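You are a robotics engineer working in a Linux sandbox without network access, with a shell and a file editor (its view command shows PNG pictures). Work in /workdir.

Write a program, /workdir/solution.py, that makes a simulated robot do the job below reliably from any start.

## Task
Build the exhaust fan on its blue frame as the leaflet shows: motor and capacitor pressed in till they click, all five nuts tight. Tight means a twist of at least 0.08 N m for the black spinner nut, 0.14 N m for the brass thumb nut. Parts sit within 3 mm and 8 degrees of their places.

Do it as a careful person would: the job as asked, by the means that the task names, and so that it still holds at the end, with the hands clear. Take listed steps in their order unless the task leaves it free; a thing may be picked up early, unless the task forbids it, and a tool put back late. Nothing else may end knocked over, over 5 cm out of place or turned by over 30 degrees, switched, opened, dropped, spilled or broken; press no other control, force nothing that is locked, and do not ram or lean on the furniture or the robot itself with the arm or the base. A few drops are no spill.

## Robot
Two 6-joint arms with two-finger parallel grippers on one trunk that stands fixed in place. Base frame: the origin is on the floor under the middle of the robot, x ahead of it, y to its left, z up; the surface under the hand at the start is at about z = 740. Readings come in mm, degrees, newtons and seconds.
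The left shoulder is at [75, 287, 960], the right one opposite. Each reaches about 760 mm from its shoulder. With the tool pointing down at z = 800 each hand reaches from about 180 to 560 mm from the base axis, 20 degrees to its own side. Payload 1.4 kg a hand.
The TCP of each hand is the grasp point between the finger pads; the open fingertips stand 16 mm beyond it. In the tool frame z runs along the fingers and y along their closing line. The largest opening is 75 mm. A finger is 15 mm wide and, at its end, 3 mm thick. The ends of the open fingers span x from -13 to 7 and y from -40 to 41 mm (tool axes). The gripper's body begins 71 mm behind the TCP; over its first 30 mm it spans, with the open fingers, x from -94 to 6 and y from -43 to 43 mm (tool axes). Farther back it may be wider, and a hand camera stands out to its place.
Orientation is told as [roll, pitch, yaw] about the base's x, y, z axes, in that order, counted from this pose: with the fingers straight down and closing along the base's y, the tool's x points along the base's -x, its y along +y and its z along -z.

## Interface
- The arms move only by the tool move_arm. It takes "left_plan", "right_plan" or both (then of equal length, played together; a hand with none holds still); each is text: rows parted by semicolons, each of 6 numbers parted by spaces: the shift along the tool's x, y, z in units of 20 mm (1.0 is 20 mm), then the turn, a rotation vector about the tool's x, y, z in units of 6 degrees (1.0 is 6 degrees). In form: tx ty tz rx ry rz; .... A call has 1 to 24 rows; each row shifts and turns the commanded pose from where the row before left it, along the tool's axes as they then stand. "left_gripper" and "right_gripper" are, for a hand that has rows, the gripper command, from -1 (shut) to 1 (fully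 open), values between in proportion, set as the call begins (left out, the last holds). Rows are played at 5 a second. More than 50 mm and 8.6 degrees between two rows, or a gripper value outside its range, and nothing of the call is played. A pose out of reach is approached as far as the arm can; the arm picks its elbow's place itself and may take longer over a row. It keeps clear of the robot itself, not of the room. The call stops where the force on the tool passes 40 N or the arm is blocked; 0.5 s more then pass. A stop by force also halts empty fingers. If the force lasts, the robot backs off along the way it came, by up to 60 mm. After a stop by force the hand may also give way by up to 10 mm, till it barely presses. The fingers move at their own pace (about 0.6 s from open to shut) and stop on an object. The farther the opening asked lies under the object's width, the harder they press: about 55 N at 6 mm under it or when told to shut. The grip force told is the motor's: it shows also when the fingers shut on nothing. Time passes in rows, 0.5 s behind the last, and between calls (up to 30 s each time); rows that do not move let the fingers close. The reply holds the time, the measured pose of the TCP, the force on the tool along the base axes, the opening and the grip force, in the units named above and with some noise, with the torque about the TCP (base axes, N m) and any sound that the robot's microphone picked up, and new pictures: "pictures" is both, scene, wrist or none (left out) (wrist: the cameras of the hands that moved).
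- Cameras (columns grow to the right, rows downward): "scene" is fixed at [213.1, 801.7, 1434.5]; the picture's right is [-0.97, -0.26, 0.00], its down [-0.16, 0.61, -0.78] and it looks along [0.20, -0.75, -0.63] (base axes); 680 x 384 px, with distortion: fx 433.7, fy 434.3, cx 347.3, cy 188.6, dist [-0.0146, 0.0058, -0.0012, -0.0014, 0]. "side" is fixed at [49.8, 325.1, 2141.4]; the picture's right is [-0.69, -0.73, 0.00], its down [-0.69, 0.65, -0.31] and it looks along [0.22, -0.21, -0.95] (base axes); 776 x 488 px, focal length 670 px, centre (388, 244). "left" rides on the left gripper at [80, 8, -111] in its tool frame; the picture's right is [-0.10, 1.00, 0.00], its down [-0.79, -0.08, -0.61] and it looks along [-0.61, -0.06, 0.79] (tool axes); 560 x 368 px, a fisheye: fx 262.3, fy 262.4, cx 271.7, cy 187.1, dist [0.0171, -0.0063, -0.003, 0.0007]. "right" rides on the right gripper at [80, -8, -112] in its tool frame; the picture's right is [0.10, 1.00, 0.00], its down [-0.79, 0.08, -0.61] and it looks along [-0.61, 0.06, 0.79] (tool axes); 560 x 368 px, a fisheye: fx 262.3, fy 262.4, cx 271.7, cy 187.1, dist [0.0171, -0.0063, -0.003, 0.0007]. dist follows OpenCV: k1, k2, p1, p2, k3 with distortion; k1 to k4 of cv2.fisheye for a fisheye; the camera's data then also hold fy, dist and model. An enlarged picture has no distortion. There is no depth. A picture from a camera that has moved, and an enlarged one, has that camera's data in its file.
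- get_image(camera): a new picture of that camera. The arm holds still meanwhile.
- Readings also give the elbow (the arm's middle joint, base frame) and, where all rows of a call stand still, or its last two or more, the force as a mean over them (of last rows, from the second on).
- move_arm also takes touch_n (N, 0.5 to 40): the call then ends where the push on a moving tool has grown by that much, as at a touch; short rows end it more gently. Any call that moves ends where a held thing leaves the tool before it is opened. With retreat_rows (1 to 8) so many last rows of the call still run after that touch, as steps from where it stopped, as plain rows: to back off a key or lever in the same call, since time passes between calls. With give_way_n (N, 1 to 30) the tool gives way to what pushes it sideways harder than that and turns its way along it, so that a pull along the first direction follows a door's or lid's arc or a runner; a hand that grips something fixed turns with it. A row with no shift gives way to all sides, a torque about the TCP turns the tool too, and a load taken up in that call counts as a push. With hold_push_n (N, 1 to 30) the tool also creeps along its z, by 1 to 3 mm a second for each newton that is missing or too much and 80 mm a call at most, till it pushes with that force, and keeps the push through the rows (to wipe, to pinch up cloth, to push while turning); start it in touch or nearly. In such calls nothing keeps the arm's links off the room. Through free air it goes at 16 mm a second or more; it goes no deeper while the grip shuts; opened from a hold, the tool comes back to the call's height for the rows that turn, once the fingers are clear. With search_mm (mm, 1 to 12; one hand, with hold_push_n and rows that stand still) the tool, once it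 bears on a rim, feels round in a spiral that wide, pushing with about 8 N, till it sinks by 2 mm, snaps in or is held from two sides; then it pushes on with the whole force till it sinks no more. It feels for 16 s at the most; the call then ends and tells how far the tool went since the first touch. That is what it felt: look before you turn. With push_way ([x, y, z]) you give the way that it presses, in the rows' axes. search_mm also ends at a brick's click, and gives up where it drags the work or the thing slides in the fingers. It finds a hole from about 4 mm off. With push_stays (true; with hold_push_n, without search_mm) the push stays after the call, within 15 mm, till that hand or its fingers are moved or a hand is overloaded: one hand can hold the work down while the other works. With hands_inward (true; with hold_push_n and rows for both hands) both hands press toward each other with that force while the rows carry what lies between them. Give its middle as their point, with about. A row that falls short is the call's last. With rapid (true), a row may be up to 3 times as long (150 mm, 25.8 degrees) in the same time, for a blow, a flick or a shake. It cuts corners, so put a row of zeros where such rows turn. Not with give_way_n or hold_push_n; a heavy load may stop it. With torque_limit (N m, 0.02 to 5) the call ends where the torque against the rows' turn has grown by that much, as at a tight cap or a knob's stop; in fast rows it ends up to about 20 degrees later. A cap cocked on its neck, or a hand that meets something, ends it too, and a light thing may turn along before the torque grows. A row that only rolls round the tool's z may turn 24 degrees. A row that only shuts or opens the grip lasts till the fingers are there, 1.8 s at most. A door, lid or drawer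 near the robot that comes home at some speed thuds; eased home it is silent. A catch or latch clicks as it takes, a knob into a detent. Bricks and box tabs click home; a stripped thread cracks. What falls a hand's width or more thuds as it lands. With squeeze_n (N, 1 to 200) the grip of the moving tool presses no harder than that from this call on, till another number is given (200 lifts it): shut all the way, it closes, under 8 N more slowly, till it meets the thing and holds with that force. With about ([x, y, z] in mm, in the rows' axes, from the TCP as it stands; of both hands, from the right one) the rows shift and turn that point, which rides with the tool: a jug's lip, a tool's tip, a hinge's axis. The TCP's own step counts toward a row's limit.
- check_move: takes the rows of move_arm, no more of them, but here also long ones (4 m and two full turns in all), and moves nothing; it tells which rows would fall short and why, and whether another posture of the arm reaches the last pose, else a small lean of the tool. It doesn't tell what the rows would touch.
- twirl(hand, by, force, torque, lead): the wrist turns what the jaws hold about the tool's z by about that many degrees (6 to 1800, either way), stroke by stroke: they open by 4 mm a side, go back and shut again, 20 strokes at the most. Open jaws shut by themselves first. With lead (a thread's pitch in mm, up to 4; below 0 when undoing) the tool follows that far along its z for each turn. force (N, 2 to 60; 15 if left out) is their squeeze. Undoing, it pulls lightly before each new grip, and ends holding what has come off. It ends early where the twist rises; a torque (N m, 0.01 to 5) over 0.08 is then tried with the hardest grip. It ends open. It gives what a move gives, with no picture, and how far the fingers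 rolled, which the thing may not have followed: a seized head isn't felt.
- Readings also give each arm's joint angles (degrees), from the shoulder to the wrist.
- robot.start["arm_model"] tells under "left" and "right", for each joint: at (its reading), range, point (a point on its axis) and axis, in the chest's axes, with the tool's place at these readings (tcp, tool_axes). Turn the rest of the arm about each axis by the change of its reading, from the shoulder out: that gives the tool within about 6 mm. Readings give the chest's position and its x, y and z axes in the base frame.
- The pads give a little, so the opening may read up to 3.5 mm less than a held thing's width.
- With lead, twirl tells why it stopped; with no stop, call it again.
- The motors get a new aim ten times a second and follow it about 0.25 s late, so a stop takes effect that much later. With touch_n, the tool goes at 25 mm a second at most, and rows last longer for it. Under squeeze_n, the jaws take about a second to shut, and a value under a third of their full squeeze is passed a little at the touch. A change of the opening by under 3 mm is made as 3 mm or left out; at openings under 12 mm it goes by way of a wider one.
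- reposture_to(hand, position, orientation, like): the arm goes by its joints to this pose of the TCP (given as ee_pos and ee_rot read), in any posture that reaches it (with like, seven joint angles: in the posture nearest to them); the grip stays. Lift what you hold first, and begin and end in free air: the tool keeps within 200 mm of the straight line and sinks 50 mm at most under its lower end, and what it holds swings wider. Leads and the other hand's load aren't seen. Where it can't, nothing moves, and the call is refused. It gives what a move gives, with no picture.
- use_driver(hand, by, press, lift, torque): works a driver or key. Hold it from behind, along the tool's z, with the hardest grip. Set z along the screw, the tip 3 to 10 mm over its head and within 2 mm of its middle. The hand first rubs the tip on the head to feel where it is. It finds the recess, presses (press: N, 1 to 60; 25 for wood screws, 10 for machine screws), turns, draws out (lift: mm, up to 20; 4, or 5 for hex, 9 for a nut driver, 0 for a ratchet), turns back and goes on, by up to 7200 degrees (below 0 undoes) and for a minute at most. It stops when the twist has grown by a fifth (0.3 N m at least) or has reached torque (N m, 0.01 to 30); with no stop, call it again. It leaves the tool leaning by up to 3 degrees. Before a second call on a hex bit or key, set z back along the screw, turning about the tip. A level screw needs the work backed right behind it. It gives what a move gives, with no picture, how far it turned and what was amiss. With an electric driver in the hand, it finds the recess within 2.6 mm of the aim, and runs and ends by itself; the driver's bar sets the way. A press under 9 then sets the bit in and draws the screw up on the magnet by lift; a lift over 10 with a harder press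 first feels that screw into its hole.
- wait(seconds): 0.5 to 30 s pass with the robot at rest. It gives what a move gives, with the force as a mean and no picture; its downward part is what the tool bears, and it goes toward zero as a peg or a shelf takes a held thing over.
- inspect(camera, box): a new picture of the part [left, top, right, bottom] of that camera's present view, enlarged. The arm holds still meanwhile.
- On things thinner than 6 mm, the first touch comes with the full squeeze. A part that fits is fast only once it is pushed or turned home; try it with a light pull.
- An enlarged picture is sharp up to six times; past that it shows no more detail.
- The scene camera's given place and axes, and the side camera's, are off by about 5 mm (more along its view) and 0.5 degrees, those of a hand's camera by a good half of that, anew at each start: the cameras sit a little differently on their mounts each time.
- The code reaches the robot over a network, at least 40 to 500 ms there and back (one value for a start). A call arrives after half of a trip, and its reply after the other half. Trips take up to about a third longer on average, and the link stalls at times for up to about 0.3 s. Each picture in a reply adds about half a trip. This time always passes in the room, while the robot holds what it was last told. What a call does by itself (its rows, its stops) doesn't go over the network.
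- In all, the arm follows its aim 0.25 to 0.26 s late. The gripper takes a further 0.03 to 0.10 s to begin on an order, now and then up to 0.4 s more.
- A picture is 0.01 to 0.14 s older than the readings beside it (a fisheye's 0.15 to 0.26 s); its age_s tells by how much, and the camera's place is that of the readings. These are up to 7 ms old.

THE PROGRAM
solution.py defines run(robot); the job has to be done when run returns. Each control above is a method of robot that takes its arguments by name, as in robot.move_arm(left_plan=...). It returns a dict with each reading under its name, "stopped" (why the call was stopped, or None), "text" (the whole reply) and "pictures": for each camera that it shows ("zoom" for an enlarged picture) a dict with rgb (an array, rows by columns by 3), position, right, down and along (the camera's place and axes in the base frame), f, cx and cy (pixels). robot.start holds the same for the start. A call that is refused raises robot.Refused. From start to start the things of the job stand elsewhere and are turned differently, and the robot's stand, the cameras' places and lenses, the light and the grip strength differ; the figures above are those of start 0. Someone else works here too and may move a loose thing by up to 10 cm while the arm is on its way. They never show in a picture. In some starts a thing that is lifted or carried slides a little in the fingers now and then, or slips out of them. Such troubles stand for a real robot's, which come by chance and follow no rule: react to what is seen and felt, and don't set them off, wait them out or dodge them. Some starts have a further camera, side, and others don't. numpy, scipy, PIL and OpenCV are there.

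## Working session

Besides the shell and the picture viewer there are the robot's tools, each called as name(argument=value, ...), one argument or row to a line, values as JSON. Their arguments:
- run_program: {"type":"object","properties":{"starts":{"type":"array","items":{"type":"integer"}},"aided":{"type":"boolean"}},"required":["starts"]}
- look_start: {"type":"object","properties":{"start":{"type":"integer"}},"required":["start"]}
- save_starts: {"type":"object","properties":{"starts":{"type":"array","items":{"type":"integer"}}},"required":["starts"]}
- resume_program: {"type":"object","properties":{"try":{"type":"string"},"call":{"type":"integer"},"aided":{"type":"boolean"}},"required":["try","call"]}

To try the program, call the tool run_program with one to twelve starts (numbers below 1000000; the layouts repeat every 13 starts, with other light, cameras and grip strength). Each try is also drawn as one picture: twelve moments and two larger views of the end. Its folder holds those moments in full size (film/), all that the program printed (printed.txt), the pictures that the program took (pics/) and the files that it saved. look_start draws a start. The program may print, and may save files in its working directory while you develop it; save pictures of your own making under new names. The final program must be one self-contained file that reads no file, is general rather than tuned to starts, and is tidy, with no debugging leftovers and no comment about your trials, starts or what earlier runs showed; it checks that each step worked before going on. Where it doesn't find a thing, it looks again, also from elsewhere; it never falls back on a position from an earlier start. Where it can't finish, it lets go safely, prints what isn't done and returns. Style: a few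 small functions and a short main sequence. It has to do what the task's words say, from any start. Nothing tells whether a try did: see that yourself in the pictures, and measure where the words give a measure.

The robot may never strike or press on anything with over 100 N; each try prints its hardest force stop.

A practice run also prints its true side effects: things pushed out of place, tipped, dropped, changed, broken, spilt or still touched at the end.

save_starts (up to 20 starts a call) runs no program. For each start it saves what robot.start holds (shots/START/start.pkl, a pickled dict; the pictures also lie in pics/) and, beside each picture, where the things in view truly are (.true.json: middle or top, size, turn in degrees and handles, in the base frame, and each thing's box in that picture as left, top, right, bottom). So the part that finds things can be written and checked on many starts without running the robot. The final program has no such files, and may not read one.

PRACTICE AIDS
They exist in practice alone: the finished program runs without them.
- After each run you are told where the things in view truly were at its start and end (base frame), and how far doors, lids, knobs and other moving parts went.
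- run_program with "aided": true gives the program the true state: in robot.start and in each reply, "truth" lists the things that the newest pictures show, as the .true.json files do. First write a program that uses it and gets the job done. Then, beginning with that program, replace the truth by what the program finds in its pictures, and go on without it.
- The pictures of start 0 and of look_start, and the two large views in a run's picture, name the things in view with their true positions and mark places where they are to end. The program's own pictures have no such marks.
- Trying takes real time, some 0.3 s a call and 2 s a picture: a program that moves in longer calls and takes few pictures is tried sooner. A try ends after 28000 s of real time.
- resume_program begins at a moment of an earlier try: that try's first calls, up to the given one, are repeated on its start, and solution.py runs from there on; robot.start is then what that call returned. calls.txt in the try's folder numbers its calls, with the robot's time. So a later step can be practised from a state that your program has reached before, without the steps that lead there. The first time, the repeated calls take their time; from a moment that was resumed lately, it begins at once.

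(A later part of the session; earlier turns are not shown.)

```bash
cd /workdir && ls runs/033_start0 && cat runs/033_start0/dev.txt | cut -c1-260
```

```text
calls.txt
ck_553_s8.pkl
ck_586_s9.pkl
ck_618_s10.pkl
dev.txt
film
film.png
log.pkl
o0526_spacer.jpg
o0529_spacer.jpg
o0540_frame0.jpg
o0540_frame1.jpg
o0540_load.jpg
o0545_frame0.jpg
o0545_frame1.jpg
o0545_load.jpg
o0553_frame0.jpg
o0558_duct.jpg
o0562_duct.jpg
o0570_frame0.jpg
o0574_frame0.jpg
o0574_frame1.jpg
o0574_load.jpg
o0579_frame0.jpg
o0579_frame1.jpg
o0579_load.jpg
o0586_frame0.jpg
o0590_guard.jpg
o0594_guard.jpg
o0606_frame0.jpg
o0606_frame1.jpg
o0606_load.jpg
o0611_frame0.jpg
o0611_frame1.jpg
o0611_load.jpg
o0618_frame0.jpg
o0623_thumb.jpg
pics
printed.txt
solution.py
v0526_ex.pkl
v0623_ex.pkl
   0.0 #520 PLAN spacer left final [362.7 -232.8 748.0|t0.0 b0 y90.0] -> [364.2 115.9 745.1|t0.3 b50 y64.9] w 14.0 lean 40 -> 40 j [-59.  59.  59.  21.  -8.   9.] [-19.  23. 120.  25. -40.  73.]
 777.8 #526   examine spacer mark 0.61 [362.5 -240.7 753.0|t0.4 b16 y90.1] moved [-0.2 -7.9  5.  -0.1  0.4  0.1]
 780.3 #529   examine spacer mark 0.73 [361.9 -240.4 754.2|t0.5 b45 y90.4] moved [-0.6  0.2  6.1 -0.3 -0.   0.3]
 784.8 #534   sink 5 left [-0.15 -0.16  1.25  0.1   0.2   0.31]
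 787.5 #536   picked spacer width 13.1 force [ 4.3 -7.1 -0.6] held [40.41 -0.   54.33] nominal [41.14 -0.   55.33]
 793.2 #540   load share 0.85 held [39.73 -0.09 52.91] [ -54.76    9.49 -151.63] width 13.1
 793.2 #540   frame share 0.72 moved [-0.5  0.9 -2.5  0.   0.1 -0.2] [292.1 56.8 738.1|t0.4 b36 y-5.3] [([299.0, 54.0, 791.0], -5.0, 0)]
 795.5 #541   rehearse off [-0.2  0.4  2.5 -0.6 -0.5 -0.3] trail [-0.38  0.33  0.74 -2.47 -0.37 -0.22]
 797.3 #542   rehearse off [-0.1 -0.9  0.1 -0.5  0.  -0.3] trail [-0.46  0.22  0.75 -2.47  0.14 -0.55]
 798.4 #545   load share 0.77 held [39.7  -0.13 52.91] [ -54.66    9.52 -151.67] width 13.1
 798.4 #545   frame share 0.74 moved [ 0.5 -1.  -1.1 -0.1 -0.1 -0. ] [292.6 55.8 737.0|t0.4 b54 y-5.3] [([299.0, 54.0, 791.0], -5.0, 0)]
 802.1 #546   RAN IN spacer entry 95.1 rel [-0.3  0.7 88.4] [0.1 0.2 0. ] F [-6.5  0.9 -0.5] strain [ 3.6 -4.1 -3.1] w 13.1
 807.0 #547 STOPPED move_arm stopped in row 20 (left hand): the force on the tool changed by as much as was asked; the commanded pose now lies on the row's line, as far along as the tool got
 807.9 #548   LOWER in rel [-2.2  1.1  1.5] [-0.   0.6 -0.1] F [-5.9  2.4 11.2] strain [ 7.3 -2.7 -3.9] w 13.1 
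 812.3 #553   frame share 0.70 moved [-0.6  0.6  1.1  0.   0.1  0.1] [292.0 56.4 738.1|t0.4 b44 y-5.2] [([299.0, 54.0, 791.0], -5.0, 0)]
 812.3 #553 INSTALLED spacer [([228.0, -6.0, 784.0], 64.0, 0), ([239.0, 126.0, 784.0], 74.0, 0), ([359.0, -18.0, 784.0], 66.0, 0), ([371.0, 115.0, 784.0], 77.0, 0), ([299.0, 54.0, 791.0], -5.0, 0)]
 812.3 #553 CHECKPOINT s8
 812.3 #553 PLAN duct left final [369.7 309.2 740.0|t0.0 b-0 y-96.0] -> [292.2 56.7 789.1|t0.4 b44 y-95.2] w 19.0 lean 0 -> 0 j [ 12.  35. 106.  38.  -1.  18.] [-32.  22. 113.  44.  -2. -26.]
 820.1 #558   examine duct mark 1.00 [364.4 311.5 737.5|t1.1 b-60 y-96.6] moved [-5.3  2.2 -2.5  0.9  0.5 -0.6]
 823.4 #562   examine duct mark 0.99 [363.9 311.2 736.9|t1.2 b-57 y-96.6] moved [-0.5 -0.3 -4.3  0.1  0.1  0. ]
 826.0 #565   sink 3 left [ 0.61 -0.92 -1.05 -0.11  0.08 -0.22]
 828.8 #567   picked duct width 18.2 force [-0.2 -0.3 -4.6] held [ -0.4  -70.5   43.68] nominal [  0.  -70.5  42.8]
 834.1 #570   frame share 0.75 moved [ 0.9 -1.   1.8  0.1 -0.1  0. ] [292.9 55.4 739.9|t0.3 b35 y-5.2] [([299.0, 54.0, 791.0], -5.0, 0)]
 837.7 #574   load share 0.96 held [ -0.48 -70.7   43.1 ] [ 0.08 -0.02 90.19] width 18.2
 837.7 #574   frame share 0.77 moved [-3.2  0.  -0.  -0.  -0.  -0. ] [289.7 55.4 739.8|t0.3 b39 y-5.2] [([299.0, 54.0, 791.0], -5.0, 0)]
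 840.4 #575   rehearse off [ 1.   0.5  0.7 -0.   0.3 -0.4] trail [-0.3  -0.15  0.57 -2.45  0.39 -0.28]
 842.2 #576   rehearse off [-0.   0.3 -0.4 -0.2  0.  -0.3] trail [-0.39 -0.1   0.39 -2.23  0.55 -0.63]
 843.3 #579   load share 0.96 held [ -0.51 -70.66  43.13] [ 0.07 -0.   90.19] width 18.2
 843.3 #579   frame share 0.88 moved [ 0.5 -0.  -0.1 -0.  -0.   0. ] [290.2 55.4 739.7|t0.3 b46 y-5.2] [([299.0, 54.0, 791.0], -5.0, 0)]
 847.2 #580   RAN IN duct entry 19.1 rel [ 0.2 -0.5 13.3] [ 0.2 -0.1  0. ] F [-0.2  0.9  2.9] strain [ 6.2 -3.8 -2.8] w 18.2
 848.9 #581   LOWER in rel [ 0.  -0.6 -0.5] [ 0. -0.  0.] F [-2.7  1.4 11.3] strain [ 6.3 -3.9 -4.9] w 18.2 
 853.7 #586   frame share 0.92 moved [ 0.4 -0.8  0.8  0.1  0.   0.1] [290.5 54.6 740.6|t0.3 b30 y-5.1] [([299.0, 54.0, 791.0], -5.0, 0)]
 853.7 #586 INSTALLED duct [([298.0, 55.0, 808.0], -95.0, 0), ([299.0, 54.0, 791.0], -5.0, 0)]
 853.7 #586 CHECKPOINT s9
 853.7 #586 PLAN guard left final [551.7 257.2 740.0|t0.0 b0 y178.0] -> [290.9 54.8 824.6|t0.3 b30 y84.9] w 41.3 lean 10 -> 10 j [-6. 60. 57. 52. -6. 27.] [-49.  19. 107.  51. -11.  77.]
 860.3 #590   examine guard mark 0.83 [550.5 257.9 737.7|t0.7 b-76 y178.0] moved [-1.2  0.6 -2.3  0.7  0.2 -0. ]
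 863.5 #594   examine guard mark 0.85 [549.7 257.9 737.7|t0.8 b-72 y178.0] moved [-0.7  0.  -3.4  0.1  0.1  0.1]
 868.5 #600   sink 6 left [-2.14  0.33 -0.61  0.23  0.6   0.05]
 871.8 #602   picked guard width 42.2 force [11.  -1.5 -2.1] held [ 8.26 -0.   42.97] nominal [ 5.73 -0.   42.8 ]
 877.5 #606   load share 0.78 held [ 8.16 -0.23 43.98] [ 13.52   3.37 149.4 ] width 42.2
 877.5 #606   frame share 0.88 moved [ 2.9  0.8  0.8 -0.1 -0.1  0.1] [293.4 55.4 741.3|t0.2 b60 y-5.0] [([299.0, 54.0, 791.0], -5.0, 0)]
 880.0 #607   rehearse off [-1.2 -3.   1.3 -0.6  0.1 -1. ] trail [ 0.41  0.84 -0.17 -0.99 -0.01 -0.23]
 882.0 #608   rehearse off [-0.  -1.3 -1.2  0.   0.2 -0.3] trail [ 0.5   0.46  0.05 -0.99  0.1  -0.42]
 883.0 #611   load share 0.77 held [ 8.25 -0.22 44.03] [ 13.64   3.49 149.42] width 42.2
 883.0 #611   frame share 0.80 moved [-1.2 -2.4 -0.1 -0.1 -0.  -0.4] [292.2 52.9 741.2|t0.3 b69 y-5.4] [([299.0, 54.0, 791.0], -5.0, 0)]
 887.5 #612   RAN IN guard entry 16.1 rel [ 1.8 -0.6  9.4] [ 0.  -0.   0.3] F [0.3 0.1 0.3] strain [ 3.3 -2.  -3.1] w 42.2
 888.9 #613   LOWER in rel [ 1.8 -0.7 -0.4] [ 0.1 -0.1  0.3] F [ 2.8 -4.   9.9] strain [ 2.6 -2.4 -5.2] w 42.2 
 893.4 #618   frame share 0.98 moved [ 1.2  1.2  0.6 -0.1 -0.1  0.3] [293.4 54.1 741.8|t0.4 b89 y-5.2] [([299.0, 54.0, 791.0], -5.0, 0)]
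 893.4 #618 INSTALLED guard [([299.0, 55.0, 845.0], 85.0, 0), ([299.0, 54.0, 791.0], -5.0, 0)]
 893.4 #618 CHECKPOINT s10
 893.4 #618 PLAN thumb nut right final [207.7 -135.8 740.0|t0.0 b-0 y-171.0] -> [221.7 -5.1 829.2|t0.4 b89 y-85.2] w 22.5 lean 0 -> 0 j [ 40.  20. 139.  19.   0.  40.] [ 64.  29.  99.  52.   0. -22.]
 905.7 #623   examine thumb nut mark 0.01 [212.4 -141.9 740.0|t0.0 b-82 y-171.0] moved [ 4.7 -6.2  0.   0.   0.  -0. ]
 905.7 #623 Traceback (most recent call last):
  File "solution.py", line 1724, in run
    try: main(Spy(robot))
         ~~~~^^^^^^^^^^^^
  File "solution.py", line 1836, in main
    install(bench,STEPS[k]); checkpoint(bench,'s%d'%k)
    ~~~~~~~^^^^^^^^^^^^^^^^
  File "solution.py", line 1755, in f
    r = inner(*a, **k); show(r, *a, **k); return r
  File "solution.py", line 1674, in install
    plan = fetch(bench, part, [goal], step.kind.symmetry, rise=step.entry + 20, dislike=partial(awkwardness, bench, step))
  File "solution.py", line 1392, in fetch
    if pick(bench, plan):
       ~~~~^^^^^^^^^^^^^
  File "solution.py", line 1755, in f
    r = inner(*a, **k); show(r, *a, **k); return r
  File "solution.py", line 1349, in pick
    raise Trouble("the %s is not where it was" % part.kind.name)
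<run_path>.Trouble: the thumb nut is not where it was

 905.7 #623 END pics 23 real 135 cpu 8
```

```bash
cd /workdir && cat src/10_geometry.py src/20_solids.py src/30_parts.py
```

```text
"""Builds the exhaust fan on its blue frame. Lengths are in mm, angles in degrees, poses are 4 x 4."""
import itertools
from copy import copy
from dataclasses import dataclass
from functools import cache, cached_property, partial

import cv2
import numpy as np
from scipy.optimize import least_squares
from scipy.spatial import ConvexHull

# ---------------------------------------------------------------- poses and arm kinematics

TABLE = 740.0
UP = np.array([0.0, 0.0, 1.0])
FINGERS_DOWN = np.diag([-1.0, 1.0, -1.0])
SHOULDER = {"left": np.array([60.0, 300.0, 960.0]), "right": np.array([60.0, -300.0, 960.0])}
UPPER_ARM, FOREARM, WRIST_LINK, WRIST_TO_TCP = 264.0, (245.0, 0.0, 60.0), 74.03, (44.0, 0.0, 166.3)
JOINT_LOW = np.array([-140, -88, 24, -88, -88, -116])
JOINT_HIGH = np.array([140, 118, 175, 88, 88, 116])


class Trouble(Exception):
    """A step did not work out."""


def norm(v, axis=None):
    return np.linalg.norm(v, axis=axis)


def unit(v):
    return np.asarray(v, float) / (norm(v) + 1e-12)


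def wrap(angle, period=360):
    return (angle + period / 2) % period - period / 2


def turn(x=0.0, y=0.0, z=0.0):
    """The rotation matrix of a rotation vector."""
    return cv2.Rodrigues(np.radians([float(x), float(y), float(z)]))[0]


def turn_of(rotation):
    return np.degrees(cv2.Rodrigues(np.ascontiguousarray(rotation[:3, :3]))[0].ravel())


def angle_between(a, b):
    return np.degrees(np.arccos(np.clip(unit(a) @ unit(b), -1, 1)))


def bearing(v):
    return np.degrees(np.arctan2(v[1], v[0]))


def pose(position=(0, 0, 0), rotation=np.eye(3)):
    result = np.eye(4)
    result[:3, :3], result[:3, 3] = rotation, position
    return result


def inverse(p):
    return pose(-p[:3, :3].T @ p[:3, 3], p[:3, :3].T)


def spun(angle):
    return pose(rotation=turn(z=angle))


def carry(p, points):
    return np.asarray(points, float) @ p[:3, :3].T + p[:3, 3]


def moved(p, change):
    """The pose shifted by change[:3] and turned about its origin by change[3:], if given, in the outer axes."""
    return pose(p[:3, 3] + change[:3], turn(*change[3:]) @ p[:3, :3])


def raised(p, height):
    return moved(p, height * UP)


def change_to(goal, start):
    return np.r_[goal[:3, 3] - start[:3, 3], turn_of(goal[:3, :3] @ start[:3, :3].T)]


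def tool_axes(yaw, lean=0.0):
    """Fingers down, leaning toward the bearing yaw; the hand's camera is on the opposite side."""
    return turn(z=yaw) @ turn(y=-lean) @ FINGERS_DOWN


def forward(side, joints):
    a, b, c, d, e, f = joints
    swing = turn(z=a)
    wrist_axes = turn(y=b + c + d - 180)
    wrist = [20, 0, 0] + turn(y=b)[:, 2] * UPPER_ARM + turn(y=b + c - 90) @ FOREARM - wrist_axes[:, 2] * WRIST_LINK
    axes = swing @ wrist_axes @ turn(x=e) @ FINGERS_DOWN @ turn(z=f)
    return pose(SHOULDER[side] + swing @ wrist + axes @ WRIST_TO_TCP, axes)


def joints_for(side, tool):
    """The joint angles for a tool pose, or for a stack of them; beyond the arm's reach the elbow comes out straight."""
    x, y, z = (tool[..., :3, 3] - tool[..., :3, :3] @ WRIST_TO_TCP - SHOULDER[side]).T
    a = np.arctan2(y, x)
    ahead, left, up = (tool[..., row, :3].T for row in range(3))
    ahead, left = np.cos(a) * ahead + np.sin(a) * left, np.cos(a) * left - np.sin(a) * ahead
    e, pitch = np.arcsin(np.clip(left[2], -1, 1)), np.arctan2(-ahead[2], -up[2])
    f = np.arctan2((ahead[0] * np.sin(pitch) + up[0] * np.cos(pitch)) * np.sin(e) + left[0] * np.cos(e),
                   up[0] * np.sin(pitch) - ahead[0] * np.cos(pitch))
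    out, z = np.hypot(x, y) + WRIST_LINK * np.sin(pitch) - 20, z + WRIST_LINK * np.cos(pitch)
    forearm = norm(FOREARM)
    bend = np.arccos(np.clip((out ** 2 + z ** 2 - UPPER_ARM ** 2 - forearm ** 2) / (2 * UPPER_ARM * forearm), -1, 1))
    b = np.arctan2(out, z) - np.arctan2(forearm * np.sin(bend), UPPER_ARM + forearm * np.cos(bend))
    c = bend + np.arctan2(FOREARM[2], FOREARM[0])
    return np.degrees([a, b, c, pitch + np.pi - b - c, e, f]).T


# ---------------------------------------------------------------- solids and their edges
# An edge sample is a row of six numbers: a point and the edge's direction there.

def line(a, b, step=2.0):
    a, b = np.array(a, float), np.array(b, float)
    count = int(max(2, norm(b - a) // step))
    return np.c_[a + np.outer((np.arange(count) + 0.5) / count, b - a), np.tile(unit(b - a), (count, 1))]


def lines(corners, step=2.0):
    return np.vstack([line(a, b, step) for a, b in zip(corners, corners[1:])])


def ring(radius, z, at=(0, 0), span=(0, 360)):
    count = int((12 + 6 * radius ** 0.6) * (span[1] - span[0]) / 360)
    a = np.radians(span[0] + (span[1] - span[0]) * (np.arange(count) + 0.5) / count)
    return np.c_[at[0] + radius * np.cos(a), at[1] + radius * np.sin(a), a * 0 + z, -np.sin(a), np.cos(a), a * 0]


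def carry_edges(p, edges):
    return np.c_[carry(p, edges[:, :3]), edges[:, 3:] @ p[:3, :3].T]


def quartered(edges):
    return np.vstack([carry_edges(spun(90 * k), edges) for k in range(4)])


def faces_of(corners):
    return np.unique(ConvexHull(corners).equations.round(6), axis=0)


class Lathe:
    """A convex outline of (radius, height) corners, spun about an upright axis."""

    def __init__(self, corners, at=(0, 0), rings=None, limbs=None, span=(0, 360)):
        corners = np.array(corners, float)
        self.at = np.array(at, float)
        solid = corners[:, 0].min() == 0
        self.faces = faces_of(np.vstack([corners, corners * [-1, 1]]) if solid else corners)
        self.radius = corners[:, 0].max()
        heights = corners[corners[:, 0] == self.radius, 1]
        self.limbs = [(heights.min(), heights.max())] if limbs is None else limbs
        rings = corners[corners[:, 0] > 0] if rings is None else rings
        self.rings = [ring(r, z, at, span) for r, z in rings]
        outline = lines(np.c_[corners, corners[:, 0] * 0][list(range(len(corners))) + [0]], 5)
        self.points = np.vstack([ring(r, z, at)[::2 if r > 8 else 5, :3] for r, z in np.r_[outline[:, :2], corners]])

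    def distance(self, points):
        flat = np.c_[np.hypot(*(points[:, :2] - self.at).T), points[:, 2]]
        return (flat @ self.faces[:, :2].T + self.faces[:, 2]).max(1)

    def edges(self, eye):
        away = eye[:2] - self.at
        half = np.arccos(min(1, self.radius / (norm(away) + 1e-9)))
        angles = np.arctan2(away[1], away[0]) + np.array([-half, half])
        sides = self.at + self.radius * np.c_[np.cos(angles), np.sin(angles)]
        return self.rings + [line([*p, low], [*p, high], 1.5 + (high - low) / 25)
                             for p in sides for low, high in self.limbs if high - low > 2]


class Block:
    """The convex hull of some corners, less some upright round holes (x, y, radius)."""

    def __init__(self, corners, holes=()):
        self.corners, self.holes = np.array(corners, float), holes
        self.faces = faces_of(self.corners)
        axes = [np.linspace(a, b, int((b - a) / 7) + 2) for a, b in zip(self.corners.min(0), self.corners.max(0))]
        grid = np.array(list(itertools.product(*axes)))
        self.points = np.vstack([self.corners, grid[abs(self.distance(grid) + 1.9) < 2]])

    def distance(self, points):
        outer = (points @ self.faces[:, :3].T + self.faces[:, 3]).max(1)
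        return np.max([outer] + [radius - norm(points[:, :2] - (x, y), 1) for x, y, radius in self.holes], 0)

    def edges(self, eye):
        return []


def bulk(corners):
    """A round solid that takes up room but shows no edges."""
    return Lathe(corners, rings=[], limbs=[])


def box(xs, ys, zs, holes=()):
    return Block(list(itertools.product(xs, ys, zs)), holes)


class Shape:
    """Some solids, and further edges (marks) that show on them."""

    def __init__(self, *solids, marks=()):
        self.solids, self.marks = solids, list(marks)
        self.points = np.vstack([solid.points for solid in solids])
        self.middle = (self.points.min(0) + self.points.max(0)) / 2
        self.reach = norm(self.points - self.middle, 1).max()

    def distance(self, points):
        return np.min([solid.distance(points) for solid in self.solids], 0)

    def skin(self, step):
        """Points all over its surface, about a step apart."""
        axes = [np.linspace(a, b, int((b - a) / step) + 2) for a, b in zip(self.points.min(0), self.points.max(0))]
        grid = np.stack(np.meshgrid(*axes), -1).reshape(-1, 3)
        depth = self.distance(grid)
        return grid[(depth < 0.3 * step) & (depth > -0.9 * step)]

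    @cached_property
    def fine_points(self):
        return self.skin(1.8)

    def edges(self, eye):
        return np.vstack(self.marks + [edge for solid in self.solids for edge in solid.edges(eye)])

    def hides(self, points, eye, margin):
        """Which of the points it hides from the eye, if grown by the margin."""
        rays = eye - points
        rays /= norm(rays, 1)[:, None]
        closest = ((self.middle - points) * rays).sum(1)
        near = norm(points + rays * closest[:, None] - self.middle, 1) < self.reach + margin
        along = np.maximum(closest - self.reach, 0.5)
        end = np.minimum(closest + self.reach, norm(eye - points, 1))
        hidden = np.zeros(len(points), bool)
        open_rays = np.flatnonzero(near & (along < end))
        while len(open_rays):
            gap = self.distance(points[open_rays] + rays[open_rays] * along[open_rays, None]) - margin
            hidden[open_rays] = gap < 0
            along[open_rays] += np.maximum(gap, 0.7)
            open_rays = open_rays[(gap >= 0) & (along[open_rays] < end[open_rays])]
        return hidden


# ---------------------------------------------------------------- the hand and the fan's parts

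FINGER_TIP = [(x, y, z) for x, z, thick in ((6.9, 16.3, 2.8), (-5.6, 16.3, 2.8), (-14, 5.7, 4.5), (6.9, -12.5, 7.6),
                                            (-31, -12.5, 7.6)) for y in (0, thick)]
FINGER_ROOT = [(x, y, z) for x, z, thick in ((6.9, -12.5, 7.6), (-31, -12.5, 7.6), (6.9, -66, 29), (-94, -66, 29))
               for y in (0.5, thick)]
FINGER_EDGES = np.vstack([
    lines([(-5.6, 0.17, 15), (-14, -0.14, 3.25), (-32, 1.04, -14.2)]), line((6, 0.9, 16.3), (6, 2.1, 16.3), 0.15),
    lines([(6.9, 3.25, 12.3), (6.9, 5.2, 1), (6.9, 7.59, -12.5), (6.9, 10.72, -20.2), (6.9, 18.1, -38)])])
FINGERS = {side: Shape(*(Block(np.array(piece) * [1, side, 1]) for piece in (FINGER_TIP, FINGER_ROOT)))
           for side in (1, -1)}
PALM = Shape(box((-94, 9), (-50, 50), (-101, -66)), box((-82, -6), (-38, 38), (-270, -101)))
CAMERA = Shape(Block(carry(pose((80, 0, -111), turn(y=-37.5)), box((-20, 20), (-30, 30), (-30, 2)).corners)),
               box((-10, 70), (-16, 16), (-150, -120)))


def hand_shapes(tool, opening):
    return [(PALM, tool)] + [(finger, tool @ pose((0, side * opening / 2, 0))) for side, finger in FINGERS.items()]


def hand_corners(tool, opening):
    shapes = hand_shapes(tool, opening) + [(CAMERA, tool)]
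    return np.vstack([carry(place, solid.corners) for shape, place in shapes for solid in shape.solids])


def finger_outline(opening):
    """The fingers' outline as the hand's camera sees it."""
    edges = FINGER_EDGES + [0, opening / 2, 0, 0, 0, 0]
    return Shape(box((-1, 1), (-1, 1), (0, 2)), marks=[edges, edges * [1, -1, 1, 1, -1, 1]])


@dataclass(eq=False)
class Kind:
    """A kind of part. Its origin is in the middle of its foot, and its z axis points up when it is in place."""
    name: str
    shape: Shape
    colour: str
    paint: np.ndarray  # points that have this colour
    patch: tuple  # the least and the greatest size of its colour's patch in a picture
    width: float = 0  # between the fingers
    pinches: tuple = ()  # the height of the grip, and how far the fingertips reach past it; the best first
    count: int = 1
    symmetry: int = 0  # the turn after which it looks the same; 0 if it is round
    tilts: tuple = (0,)  # the angles of its axis from upright at which it can rest
    reversible: bool = False
    room: float = 5.5  # beside each finger on the way in
    pinch_aside: float = 0


@dataclass(eq=False)
class Part:
    kind: Kind
    place: np.ndarray
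    held: np.ndarray = None  # its pose in the tool's axes while a hand has it
    seat: np.ndarray = None  # its pose in the frame's axes once it is built in

    @property
    def shape(self):
        return self.kind.shape

    @property
    def points(self):
        return carry(self.place, self.shape.points)

    @property
    def middle(self):
        return carry(self.place, self.shape.middle)

    @property
    def tilt(self):
        return angle_between(self.place[:3, 2], UP)


def dots(*rings):
    return np.vstack([ring(radius, z)[:, :3] for radius, z in rings])


STUDS = [(x, y) for x in (-66.0, 66.0) for y in (-66.0, 66.0)]
STUD_TOP, SHAFT_TOP, SMALL_CUP = 100.1, 97.0, (52.9, 0.0)
SQUARE = quartered(line([80, -70, 0], [80, 70, 0], 5))


def frame_shape():
    spokes = [carry_edges(spun(90 * k), line([34, side * half, 5], [55, side * half, 5], 4))
              for k, half in enumerate((12.5, 7.05, 7.05, 7.05)) for side in (1, -1)]
    cups = [Lathe([(inner, 0), (outer, 0), (outer, top), (inner, top)], at, [(outer, top), (inner, top)], [], span)
            for inner, outer, top, at, span in ((25.4, 29.6, 20.45, (0, 0), (-70, 250)),
                                                (10.35, 12.87, 18.5, SMALL_CUP, (0, 360)))]
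    studs = [Lathe([(0, 5), (2.9, 5), (2.9, STUD_TOP - 0.6), (2.4, STUD_TOP), (0, STUD_TOP)], stud,
                   [(2.4, STUD_TOP)], [(6, 20), (88, 99)]) for stud in STUDS]
    return Shape(box((-80, 80), (-80, 80), (0, 5), [(0, 0, 65.8)]), box((-66, 66), (-7.05, 7.05), (0, 5)),
                 box((-7.05, 7.05), (-66, 66), (0, 5)), box((0, 66), (-12.5, 12.5), (0, 5)), *cups, *studs,
                 marks=[SQUARE + [0, 0, 5, 0, 0, 0], quartered(ring(65.8, 5, span=(18, 72)))] + spokes)


MOTOR_BODY = Shape(Lathe([(0, 0), (23.1, 0), (25, 1.9), (25, 34.1), (23.1, 36), (0, 36)]),
                   Lathe([(0, 36), (7.7, 36), (7.7, 39), (0, 39)], rings=[(7.7, 39)], limbs=[]),
                   Lathe([(0, 39), (3.92, 39), (3.92, 80.7), (0, 80.7)], rings=[(3.92, 80.7)]),
                   Lathe([(0, 80), (2.75, 80), (2.75, 91.4), (2.3, 92), (0, 92)], rings=[(2.3, 92)], limbs=[(83, 91)]))


def motor_marks():
    """The edges of the motor's key, its two screws and its label."""
    key = [(-5.8, -24.35), (-5.8, -34.8), (5.8, -34.8), (5.8, -24.35)]
    label = [turn(z=angle)[:2, 0] * 25.1 for angle in (-71.5, 45.5)]
    return ([lines([(x, y, z) for x, y in key], 1.2) for z in (2.4, 22)] + [line((*p, 2.4), (*p, 22), 1.6) for p in key]
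            + [ring(4, 36.7, at) for at in ((-11.8, -12.1), (11.8, 12.1))]
            + [ring(25.1, z, span=(-71.5, 45.5)) for z in (17.9, 31.9)] + [line((*p, 17.9), (*p, 31.9)) for p in label])


def guard_shape():
    arm = [carry_edges(spun(45), line([70, y, 2], [83, y, 2], 3)) for y in (-5.4, 5.4)]
    lug = np.vstack([ring(3.5, 2.2, (66, 66)), ring(9.7, 2.2, (66, 66), (-80, 170))] + arm)
    lugs = [Block(carry(spun(45 + 90 * k), box((60, 102), (-5, 5), (0, 1.9)).corners)) for k in range(4)]
    return Shape(Lathe([(0, 25), (20.65, 25), (20.65, 37), (19.5, 39), (0, 39)], rings=[(19.05, 39), (4.65, 39)]),
                 bulk([(0, 0), (66, 0), (52, 15), (21, 25), (0, 25)]), *lugs, marks=[ring(67.2, 2.2), quartered(lug)])


def duct_shape():
    return Shape(box((-80, 80), (-80, 80), (30, 33), [(0, 0, 61)] + [(*stud, 3.8) for stud in STUDS]),
                 Lathe([(61, 0), (63.5, 0), (63.5, 33), (61, 33)], rings=[(61, 0), (61, 33)], limbs=[]),
                 marks=[SQUARE + [0, 0, 33, 0, 0, 0], quartered(ring(3.8, 33, (66, 66)))])


FRAME = Kind("frame", frame_shape(), "blue", dots((73, 5)), (60, 200), 59.2, ((16, 8), (17, 6), (18, 5)),
             symmetry=360, room=4)
ROTOR = Kind("rotor", Shape(Lathe([(4.44, 0), (17.9, 0), (17.9, 18), (4.44, 18)], rings=[(17.9, 18)], limbs=[]),
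                            Lathe([(4.44, 18), (11.85, 18), (11.85, 30), (4.44, 30)]),
                            bulk([(17, 0), (55, 0), (55, 17.5), (17, 17.5)])),
             "red", dots((8, 30), (15, 18)), (35, 120), 23.7, ((25.5, 5), (27, 4), (28, 3.5)), tilts=(0, 180))
GUARD = Kind("guard", guard_shape(), "blue", dots((8, 39), (13, 39)), (14, 45), 41.3, ((33, 6), (35, 5), (36, 4)),
             symmetry=90)
DUCT = Kind("duct", duct_shape(), "white", dots((70, 33)), (55, 190), 19, ((31.5, 5),),
            symmetry=90, room=4.5, pinch_aside=70.5)
MOTOR = Kind("motor", Shape(*MOTOR_BODY.solids, box((-5.8, 5.8), (-34.8, -24), (2.4, 22)), marks=motor_marks()),
             "grey", dots((25, 6), (25, 14), (12, 36)), (24, 75), 7.9, ((52, 9), (60, 9)), symmetry=360, tilts=(0, 90), room=8)
SPACER = Kind("spacer", Shape(Lathe([(3.43, 1.2), (4.63, 0), (6.98, 0), (6.98, 75.7), (6.76, 76), (4.63, 76), (3.43, 74.8)],
                                    rings=[(6.98, 0), (4.63, 0), (3.43, 1.2), (6.85, 76), (4.63, 76), (3.43, 74.8)])),
              "grey", dots((5.7, 76), (5.7, 0)), (5, 22), 14, ((64, 10), (66, 4)), count=4, tilts=(0, 90), reversible=True)
CAPACITOR = Kind("capacitor", Shape(Lathe([(0, 0), (8.45, 0), (9.93, 1.3), (9.93, 38.6), (8.5, 40), (0, 40)], limbs=[(2, 17)]),
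                                    Lathe([(0, 17.85), (10.2, 17.85), (10.2, 33.85), (0, 33.85)])),
                 "grey", dots((10, 6), (10, 13), (5, 40), (5, 0)), (12, 42), 20.3, ((30, 7), (30, 4)), tilts=(0, 90, 180))
SPINNER = Kind("spinner nut", Shape(Lathe([(0, 2), (12.9, 2), (12.9, 14.1), (10.85, 18), (0, 18)]),
                                    bulk([(0, 0), (8, 0), (8, 2), (0, 2)]), marks=[ring(3, 0), ring(3.4, 0)]),
               "black", dots((13, 9), (7, 18), (9, 2)), (12, 42), 25.8, ((9.5, 6.5), (11, 4.5)), tilts=(0, 90, 180))
NUT = Kind("thumb nut", Shape(Lathe([(3.42, 6), (11.35, 6), (11.35, 15), (3.42, 15)], rings=[(11.35, 6), (11.3, 15), (3.42, 15)]),
                              Lathe([(3.42, 0), (5.9, 0), (5.9, 6), (3.42, 6)], rings=[(5.9, 0), (3.42, 0)])),
           "yellow", dots((7.5, 15), (8.5, 6), (11.4, 10.5)), (8, 36), 22.5, ((10.5, 7.5), (10.5, 5), (11.5, 4)),
           count=4, tilts=(0, 50, 90, 180))
COLLAR = Kind("collar", Shape(Lathe([(4.38, 0.6), (5, 0), (8.88, 0), (8.88, 12), (5, 12), (4.38, 11.4)],
                                    rings=[(8.88, 0.4), (4.38, 0.6), (8.88, 11.8), (4.38, 11.4)])),
              "yellow", dots((7, 12), (7, 0), (8.9, 6)), (8, 30), 17.7, ((7.5, 5), (9, 4), (10, 3.5)),
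              tilts=(0, 90), reversible=True)
BOARD = Kind("board", Shape(box((-75, 75), (-100, 100), (0, 8)),
                            marks=[lines([(-75, -100, 8), (75, -100, 8), (75, 100, 8), (-75, 100, 8), (-75, -100, 8)], 5)]),
             "wood", dots((40, 8)), (0, 0))
FRAME_WITH_SPINNER = Shape(*FRAME.shape.solids, Lathe([(0, 88), (12.9, 88), (12.9, 100.1), (10.85, 104), (0, 104)]),
                           marks=FRAME.shape.marks)
LOOSE_KINDS = [ROTOR, GUARD, DUCT, MOTOR, SPACER, CAPACITOR, SPINNER, NUT, COLLAR]
```

```bash
cd /workdir && cat src/40_vision.py src/45_recognise.py
```

```text
# ---------------------------------------------------------------- fitting shapes to pictures

LIGHT_AND_HUES = np.array([[0.3, 0.55, 0.15], [1.2, -1.2, 0], [0.6, 0.6, -1.2]], np.float32)


def camera_pose(picture):
    u, _, v = np.linalg.svd(np.array([picture["right"], picture["down"], picture["along"]]).T)
    return pose(picture["position"], u @ v)


def sample(image, pixels):
    pixels = np.asarray(pixels, np.float32)
    grid = pixels.reshape(len(pixels), -1, 2)
    values = cv2.remap(image, grid[..., 0], grid[..., 1], cv2.INTER_LINEAR, borderMode=cv2.BORDER_REPLICATE)
    return values.reshape(pixels.shape[:-1] + image.shape[2:])


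class View:
    """A picture, the pose of its camera and the (shape, pose) pairs that block the sight."""

    def __init__(self, picture, camera, blockers=()):
        self.rgb, self.camera, self.blockers = picture["rgb"], camera, list(blockers)
        self.focal = np.array([picture["f"], picture.get("fy", picture["f"])])
        self.centre = np.array([picture["cx"], picture["cy"]])
        self.fisheye = picture["dist"] if picture.get("model") == "fisheye" else None
        self.size = np.array(self.rgb.shape[1::-1])
        self.tones = cv2.GaussianBlur(self.rgb.astype(np.float32) @ LIGHT_AND_HUES.T, (0, 0), 1.0)

    @cached_property
    def colours(self):
        return colour_masks(self.rgb)

    @property
    def eye(self):
        return self.camera[:3, 3]

    def bent(self, angle):
        return angle * (1 + sum(k * angle ** (2 * i + 2) for i, k in enumerate(self.fisheye)))

    def pixels(self, points):
        p = carry(inverse(self.camera), np.atleast_2d(points))
        if self.fisheye is None:
            return self.centre + self.focal * p[:, :2] / np.maximum(p[:, 2:], 1)
        radius = np.hypot(p[:, :1], p[:, 1:2]) + 1e-9
        return self.centre + self.focal * p[:, :2] / radius * self.bent(np.arctan2(radius, p[:, 2:]))

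    def shows(self, points, border=4):
        pixels = self.pixels(points)
        return ((pixels > border) & (pixels < self.size - 1 - border)).all(1)

    def scale(self, point):
        """Pixels to the mm at a point."""
        return self.focal[0] / norm(point - self.eye)

    def blocked(self, points, margin=0.8):
        hidden = np.zeros(len(points), bool)
        for shape, place in self.blockers:
            back = inverse(place)
            hidden |= shape.hides(carry(back, points), carry(back, self.eye), margin)
        return hidden

    def edges_of(self, shape, place):
        """The shape's edge samples that are in sight, in its own axes."""
        eye = carry(inverse(place), self.eye)
        edges = shape.edges(eye)
        edges = edges[self.shows(carry(place, edges[:, :3]))]
        edges = edges[~shape.hides(edges[:, :3], eye, -0.08)]
        return edges[~self.blocked(carry(place, edges[:, :3]))]

    def across(self, edges):
        """Where edge samples fall in the picture, and the directions across them."""
        pixels = self.pixels(edges[:, :3])
        along = self.pixels(edges[:, :3] + 0.1 * edges[:, 3:]) - pixels
        return pixels, along[:, ::-1] * [1, -1] / (norm(along, 1)[:, None] + 1e-9)

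    def nearest_steps(self, pixels, normals, spread):
        """For each pixel: how far along its normal the likeliest step in tone lies, and how clear it is."""
        steps = np.arange(-int(2 * spread) - 3, int(2 * spread) + 4)
        tones = np.mean([sample(self.tones, (pixels + side * normals[:, ::-1] * [1, -1])[:, None]
                                + steps[:, None] * normals[:, None]) for side in (-1.5, 0, 1.5)], 0)
        slope = norm(tones[:, 2:] - tones[:, :-2], 2)
        before, here, after = slope[:, :-2], slope[:, 1:-1], slope[:, 2:]
        contrast = here / (tones[:, 2:-2, 0] + 25) * (here >= before) * (here > after)
        best = (np.minimum(contrast, 0.25) * np.exp(-0.5 * (steps[2:-2] / spread) ** 2)).argmax(1)
        at = np.arange(len(best)), best
        fraction = 0.5 * (before[at] - after[at]) / (before[at] - 2 * here[at] + after[at] - 1e-6)
        return steps[2:-2][best] + np.clip(fraction, -0.5, 0.5), np.clip((contrast[at] - 0.03) / 0.1, 0, 1)


def edge_errors(view, edges, place, spread):
    """Misses in pixels, their weights, and how they change with the pose."""
    edges = carry_edges(place, edges)
    pixels, normals = view.across(edges)
    misses, weights = view.nearest_steps(pixels, normals, spread)
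    slopes = np.array([((view.pixels(edges[:, :3] + 0.05 * axis) - pixels) * normals).sum(1) / 0.05
                       for axis in np.eye(3)]).T
    return misses, weights, np.c_[slopes, np.radians(np.cross(edges[:, :3] - place[:3, 3], slopes))]


def fit(shape, guess, views, doubt, spread=8.0, start=None, axes=np.eye(3)):
    """Draws the shape's edges onto those in the views. doubt: how far the guess may be off along and about the axes.
    Gives the pose and the share of the edges in sight that were met."""
    place = guess if start is None else start
    ways = np.kron(np.eye(2), axes) / doubt
    stiffness = ways @ ways.T
    schedule = [max(2.0, spread * 0.7 ** k) for k in range(int(np.log(spread / 2) / 0.36) + 4)]
    for step, width in enumerate(schedule):
        if step % 3 == 0:
            seen = [(view, view.edges_of(shape, place)) for view in views]
            seen = [(view, edges) for view, edges in seen if len(edges) > 8]
            if not seen:
                return guess, 0.0
        misses, clear, slopes = map(np.concatenate, zip(*(edge_errors(*pair, place, width) for pair in seen)))
        change, back = np.zeros(6), change_to(guess, place)
        for soft in width / np.array([1, 2, 3, 3]):
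            weights = clear / (1 + ((misses - slopes @ change) / soft) ** 2) ** 2 * 16 / len(misses) / soft ** 2
            change = np.linalg.solve(slopes.T @ (slopes * weights[:, None]) + stiffness,
                                     slopes.T @ (weights * misses) + stiffness @ back)
        place = moved(place, change)
    return place, float(np.mean(clear * (abs(misses - slopes @ change) < 1.2)))


def fit_well(shape, guess, view, doubt, spread, axes=np.eye(3)):
    """Like fit, but tries again from nearer, farther and beside, in case edges were taken for their neighbours."""
    best = fit(shape, guess, [view], doubt, spread, axes=axes)
    ray = carry(best[0], shape.middle) - view.eye
    for change in [-0.035 * ray, 0.035 * ray, *(1.2 * view.camera[:3, :2].T), *(-1.2 * view.camera[:3, :2].T)]:
        if 0.15 < best[1] < 0.75:
            other = fit(shape, guess, [view], doubt, 7, moved(best[0], np.r_[change, 0, 0, 0]), axes)
            best = max(best, other, key=lambda result: result[1])
    return best


def slide(shape, guesses, view, reach, cover=0.08, ways=np.eye(3)[:2]):
    """Slides each guess along the two ways, by up to reach mm, to where it meets the most edges and, with the weight
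    cover, the least wood; best first."""
    scale = view.scale(carry(guesses[0], shape.middle))
    step = max(2.0, reach * scale / 14)
    tones = cv2.GaussianBlur(view.tones, (0, 0), step * 0.6)
    slopes = [cv2.Sobel(tones, -1, *order) * step / 8 / (tones[..., :1] + 25) for order in ((1, 0), (0, 1))]
    covered = cv2.GaussianBlur(np.float32(~view.colours["wood"]), (0, 0), step * 0.6)
    ticks = np.arange(-int(reach * scale / step), int(reach * scale / step) + 1) * step
    shifts = np.array([s for s in itertools.product(ticks, ticks) if np.hypot(*s) <= reach * scale])
    results = []
    for guess in guesses:
        edges = view.edges_of(shape, guess)
        if len(edges) < 12:
            continue
        pixels, normals = view.across(carry_edges(guess, edges[::1 + len(edges) // 160]))
        dx, dy = (sample(slope, pixels + shifts[:, None]) for slope in slopes)
        across = norm(dx * normals[:, :1] + dy * normals[:, 1:], 2)
        along = norm(dx * normals[:, 1:] - dy * normals[:, :1], 2)
        scores = np.minimum(np.maximum(across - 1.5 * along, 0), 0.12).mean(1)
        body = view.pixels(carry(guess, shape.points[::1 + len(shape.points) // 120]))
        scores += cover * sample(covered, body + shifts[:, None]).mean(1)
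        middle = carry(guess, shape.middle)
        per_mm = (view.pixels(middle + ways) - view.pixels(middle)).T
        results.append((scores.max(), moved(guess, np.linalg.solve(per_mm, shifts[scores.argmax()]) @ ways)))
    return [place for _, place in sorted(results, key=lambda result: -result[0])]


def ground_points(view, pixels, height):
    """Where the rays through the pixels meet a level plane."""
    flat = (np.atleast_2d(pixels) - view.centre) / view.focal
    if view.fisheye is None:
        rays = np.c_[flat, np.ones(len(flat))]
    else:
        radius = norm(flat, 1)[:, None] + 1e-9
        angles = np.linspace(0, 1.5, 200)
        angle = np.interp(radius, view.bent(angles), angles)
        rays = np.c_[flat / radius * np.sin(angle), np.cos(angle)]
    rays = rays @ view.camera[:3, :3].T
    return view.eye + rays * ((height - view.eye[2]) / np.minimum(rays[:, 2], -1e-3))[:, None]


def colour_masks(rgb):
    """Which pixels have each of the parts' colours."""
    rgb = cv2.GaussianBlur(rgb.astype(np.float32), (0, 0), 0.7) + 4
    red, blue = np.log(rgb[..., 0] / rgb[..., 1]), np.log(rgb[..., 2] / rgb[..., 1])
    light = rgb.mean(2)
    hue, depth = np.degrees(np.arctan2(-blue, red)), np.hypot(red, blue)
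    wood = (hue > 32) & (hue < 72) & (depth > 0.25) & (depth < 0.68)
    light = light / (np.median(light[wood]) if wood.mean() > 0.05 else 95)
    plain = (red - blue < 0.3) & (abs(red) < 0.18) & (abs(blue) < 0.2)
    return {"blue": (blue > 0.17) & (red < -0.15), "red": (depth > 0.55) & (abs(hue) < 28),
            "orange": (depth > 0.65) & (hue > 32) & (hue < 58), "yellow": (depth > 0.7) & (hue > 62) & (hue < 105),
            "white": plain & (light > 1.2), "grey": plain & (light > 0.45), "black": (red - blue < 0.4) & (light < 0.8),
            "wood": wood}


def blobs(mask):
    """The pixels of each patch, the largest first."""
    count, labels, stats, _ = cv2.connectedComponentsWithStats(mask.astype(np.uint8))
    order = [k for k in 1 + np.argsort(-stats[1:, cv2.CC_STAT_AREA]) if stats[k, cv2.CC_STAT_AREA] >= 6]
    return [np.argwhere(labels == k)[:, ::-1].astype(float) for k in order[:60]]


# ---------------------------------------------------------------- recognising parts

KEY_POINTS = np.array(list(itertools.product((-5.9, -3, 3, 5.9), (-27, -32, -34.9), (5, 12, 19, 22.1))))


def in_sight(view, shape, place, points):
    """Which of a shape's own points the view shows."""
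    outer = carry(place, points)
    return ~shape.hides(points, carry(inverse(place), view.eye), -0.08) & view.shows(outer) & ~view.blocked(outer)


def has_colour(view, colour, points):
    columns, rows = view.pixels(points).round().astype(int).T
    return view.colours[colour][rows, columns] if len(points) else np.zeros(0, bool)


def colour_share(view, kind, place):
    points = carry(place, kind.paint[in_sight(view, kind.shape, place, kind.paint)])
    return np.mean(np.r_[has_colour(view, kind.colour, points), 0.7])


def key_turned_right(view, place):
    """The motor spun about its shaft so that its key, screws and label lie on those in the view."""
    marks, blur = np.vstack(MOTOR.shape.marks), max(2, 0.6 * view.scale(place[:3, 3]))

    def score(guess):
        edges = carry_edges(guess, marks[in_sight(view, MOTOR.shape, guess, marks[:, :3])])
        misses, clear = view.nearest_steps(*view.across(edges), blur) if len(edges) else (0, 0)
        orange = has_colour(view, "orange", carry(guess, KEY_POINTS[in_sight(view, MOTOR.shape, guess, KEY_POINTS)]))
        sunk = max(0, place[2, 3] - 27 - carry(guess, KEY_POINTS)[:, 2].min())
        return np.sum(clear * np.exp(-0.5 * (misses / blur) ** 2) - 0.35) + 2 * np.sum(orange - 0.5) - 3 * sunk
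    return max((place @ spun(spin) for spin in range(0, 360, 3)), key=score)


def label_evidence(view, place):
    """Above zero if the capacitor's label, with its print and its two rims, is at the end where the pose has it."""
    heights = np.arange(3, 37.01, 0.25)
    toward = bearing(carry(inverse(place), view.eye))
    angles = np.radians(toward + np.arange(-60, 61, 4))
    points = carry(place, [(10.1 * np.cos(a), 10.1 * np.sin(a), z) for z in heights for a in angles])
    light = sample(view.tones, view.pixels(points).reshape(len(heights), -1, 2))[..., 0]
    light[(view.blocked(points, 1.5) | ~view.shows(points)).reshape(light.shape)] = np.nan
    light = np.ma.masked_invalid(light)
    printed = (light < 0.55 * np.ma.median(light)).filled(False).sum(1)
    bend = abs(np.ma.median((2 * light[3:-3] - light[:-6] - light[6:]) / np.ma.median(light), 1)).filled(0)

    def marks(z):
        rims = sum(bend[abs(z[3:-3] - rim) < 0.8].max() for rim in (17.85, 33.85))
        return min(printed[z > 23].sum() / 40, 3) + 30 * rims
    return marks(heights) - marks(40 - heights)


def turned_over(kind, place):
    return place @ pose(2 * kind.shape.middle[2] * UP, turn(x=180))


def resting_poses(kind, view, pixel, floor):
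    """The ways in which a part could rest on a floor so that its colour shows at the pixel."""
    for tilt in kind.tilts:
        level = tilt in (0, 180)
        step = 12 if kind.shape.reach < 30 else 6
        for yaw in range(0, 360, step) if not level else range(0, 90, step) if kind.symmetry == 90 else [0]:
            place = pose(rotation=turn(z=yaw) @ turn(y=tilt))
            heights = carry(place, kind.shape.points)[:, 2]
            anchor = carry(place, 76 * UP if kind is SPACER and level else kind.paint.mean(0))
            place[:3, 3] = ground_points(view, pixel, floor + anchor[2] - heights.min())[0] - anchor
            yield place


def fit_resting(shape, guess, view, spread, thorough=False):
    tilt = angle_between(guess[:3, 2], UP)
    rolling, tipping = (0.7, 0.7) if tilt < 3 or tilt > 177 else (8, 1.5) if abs(tilt - 90) < 5 else (8, 8)
    doubt, axes = [10, 10, 2.5, rolling, tipping, 8], turn(z=bearing(guess[:3, 2]))
    return fit_well(shape, guess, view, doubt, spread, axes) if thorough else fit(shape, guess, [view], doubt, spread, axes=axes)


def examine(kind, view, guesses, reach):
    """The pose near one of the guesses that fits the view best, and a mark from 0 to 1."""
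    shape, best = MOTOR_BODY if kind is MOTOR else kind.shape, (None, 0.0)
    for tilt in {round(angle_between(guess[:3, 2], UP)) for guess in guesses}:
        alike = [guess for guess in guesses if round(angle_between(guess[:3, 2], UP)) == tilt]
        starts = slide(shape, alike, view, reach)[:4] + alike * (len(alike) == 1)
        rough = [fit_resting(shape, start, view, max(12, 3 * view.scale(start[:3, 3]))) for start in starts]
        for place, _ in sorted(rough, key=lambda result: -result[1])[:2]:
            place, share = fit_resting(shape, place, view, 5, True)
            if kind is MOTOR:
                place, share = fit_resting(kind.shape, key_turned_right(view, place), view, 6, True)
                share *= 1 if view.shows(carry(place, [90 * UP]))[0] else 0.7
            if kind is CAPACITOR and share > 0.3 and label_evidence(view, place) < 0:
                place, share = fit_resting(shape, turned_over(kind, place), view, 4)
            mark = share * min(1, 0.6 + colour_share(view, kind, place) * 0.8) * (0.9 if tilt > 170 else 1)
            if mark > best[1]:
                best = place, mark
    return best
```

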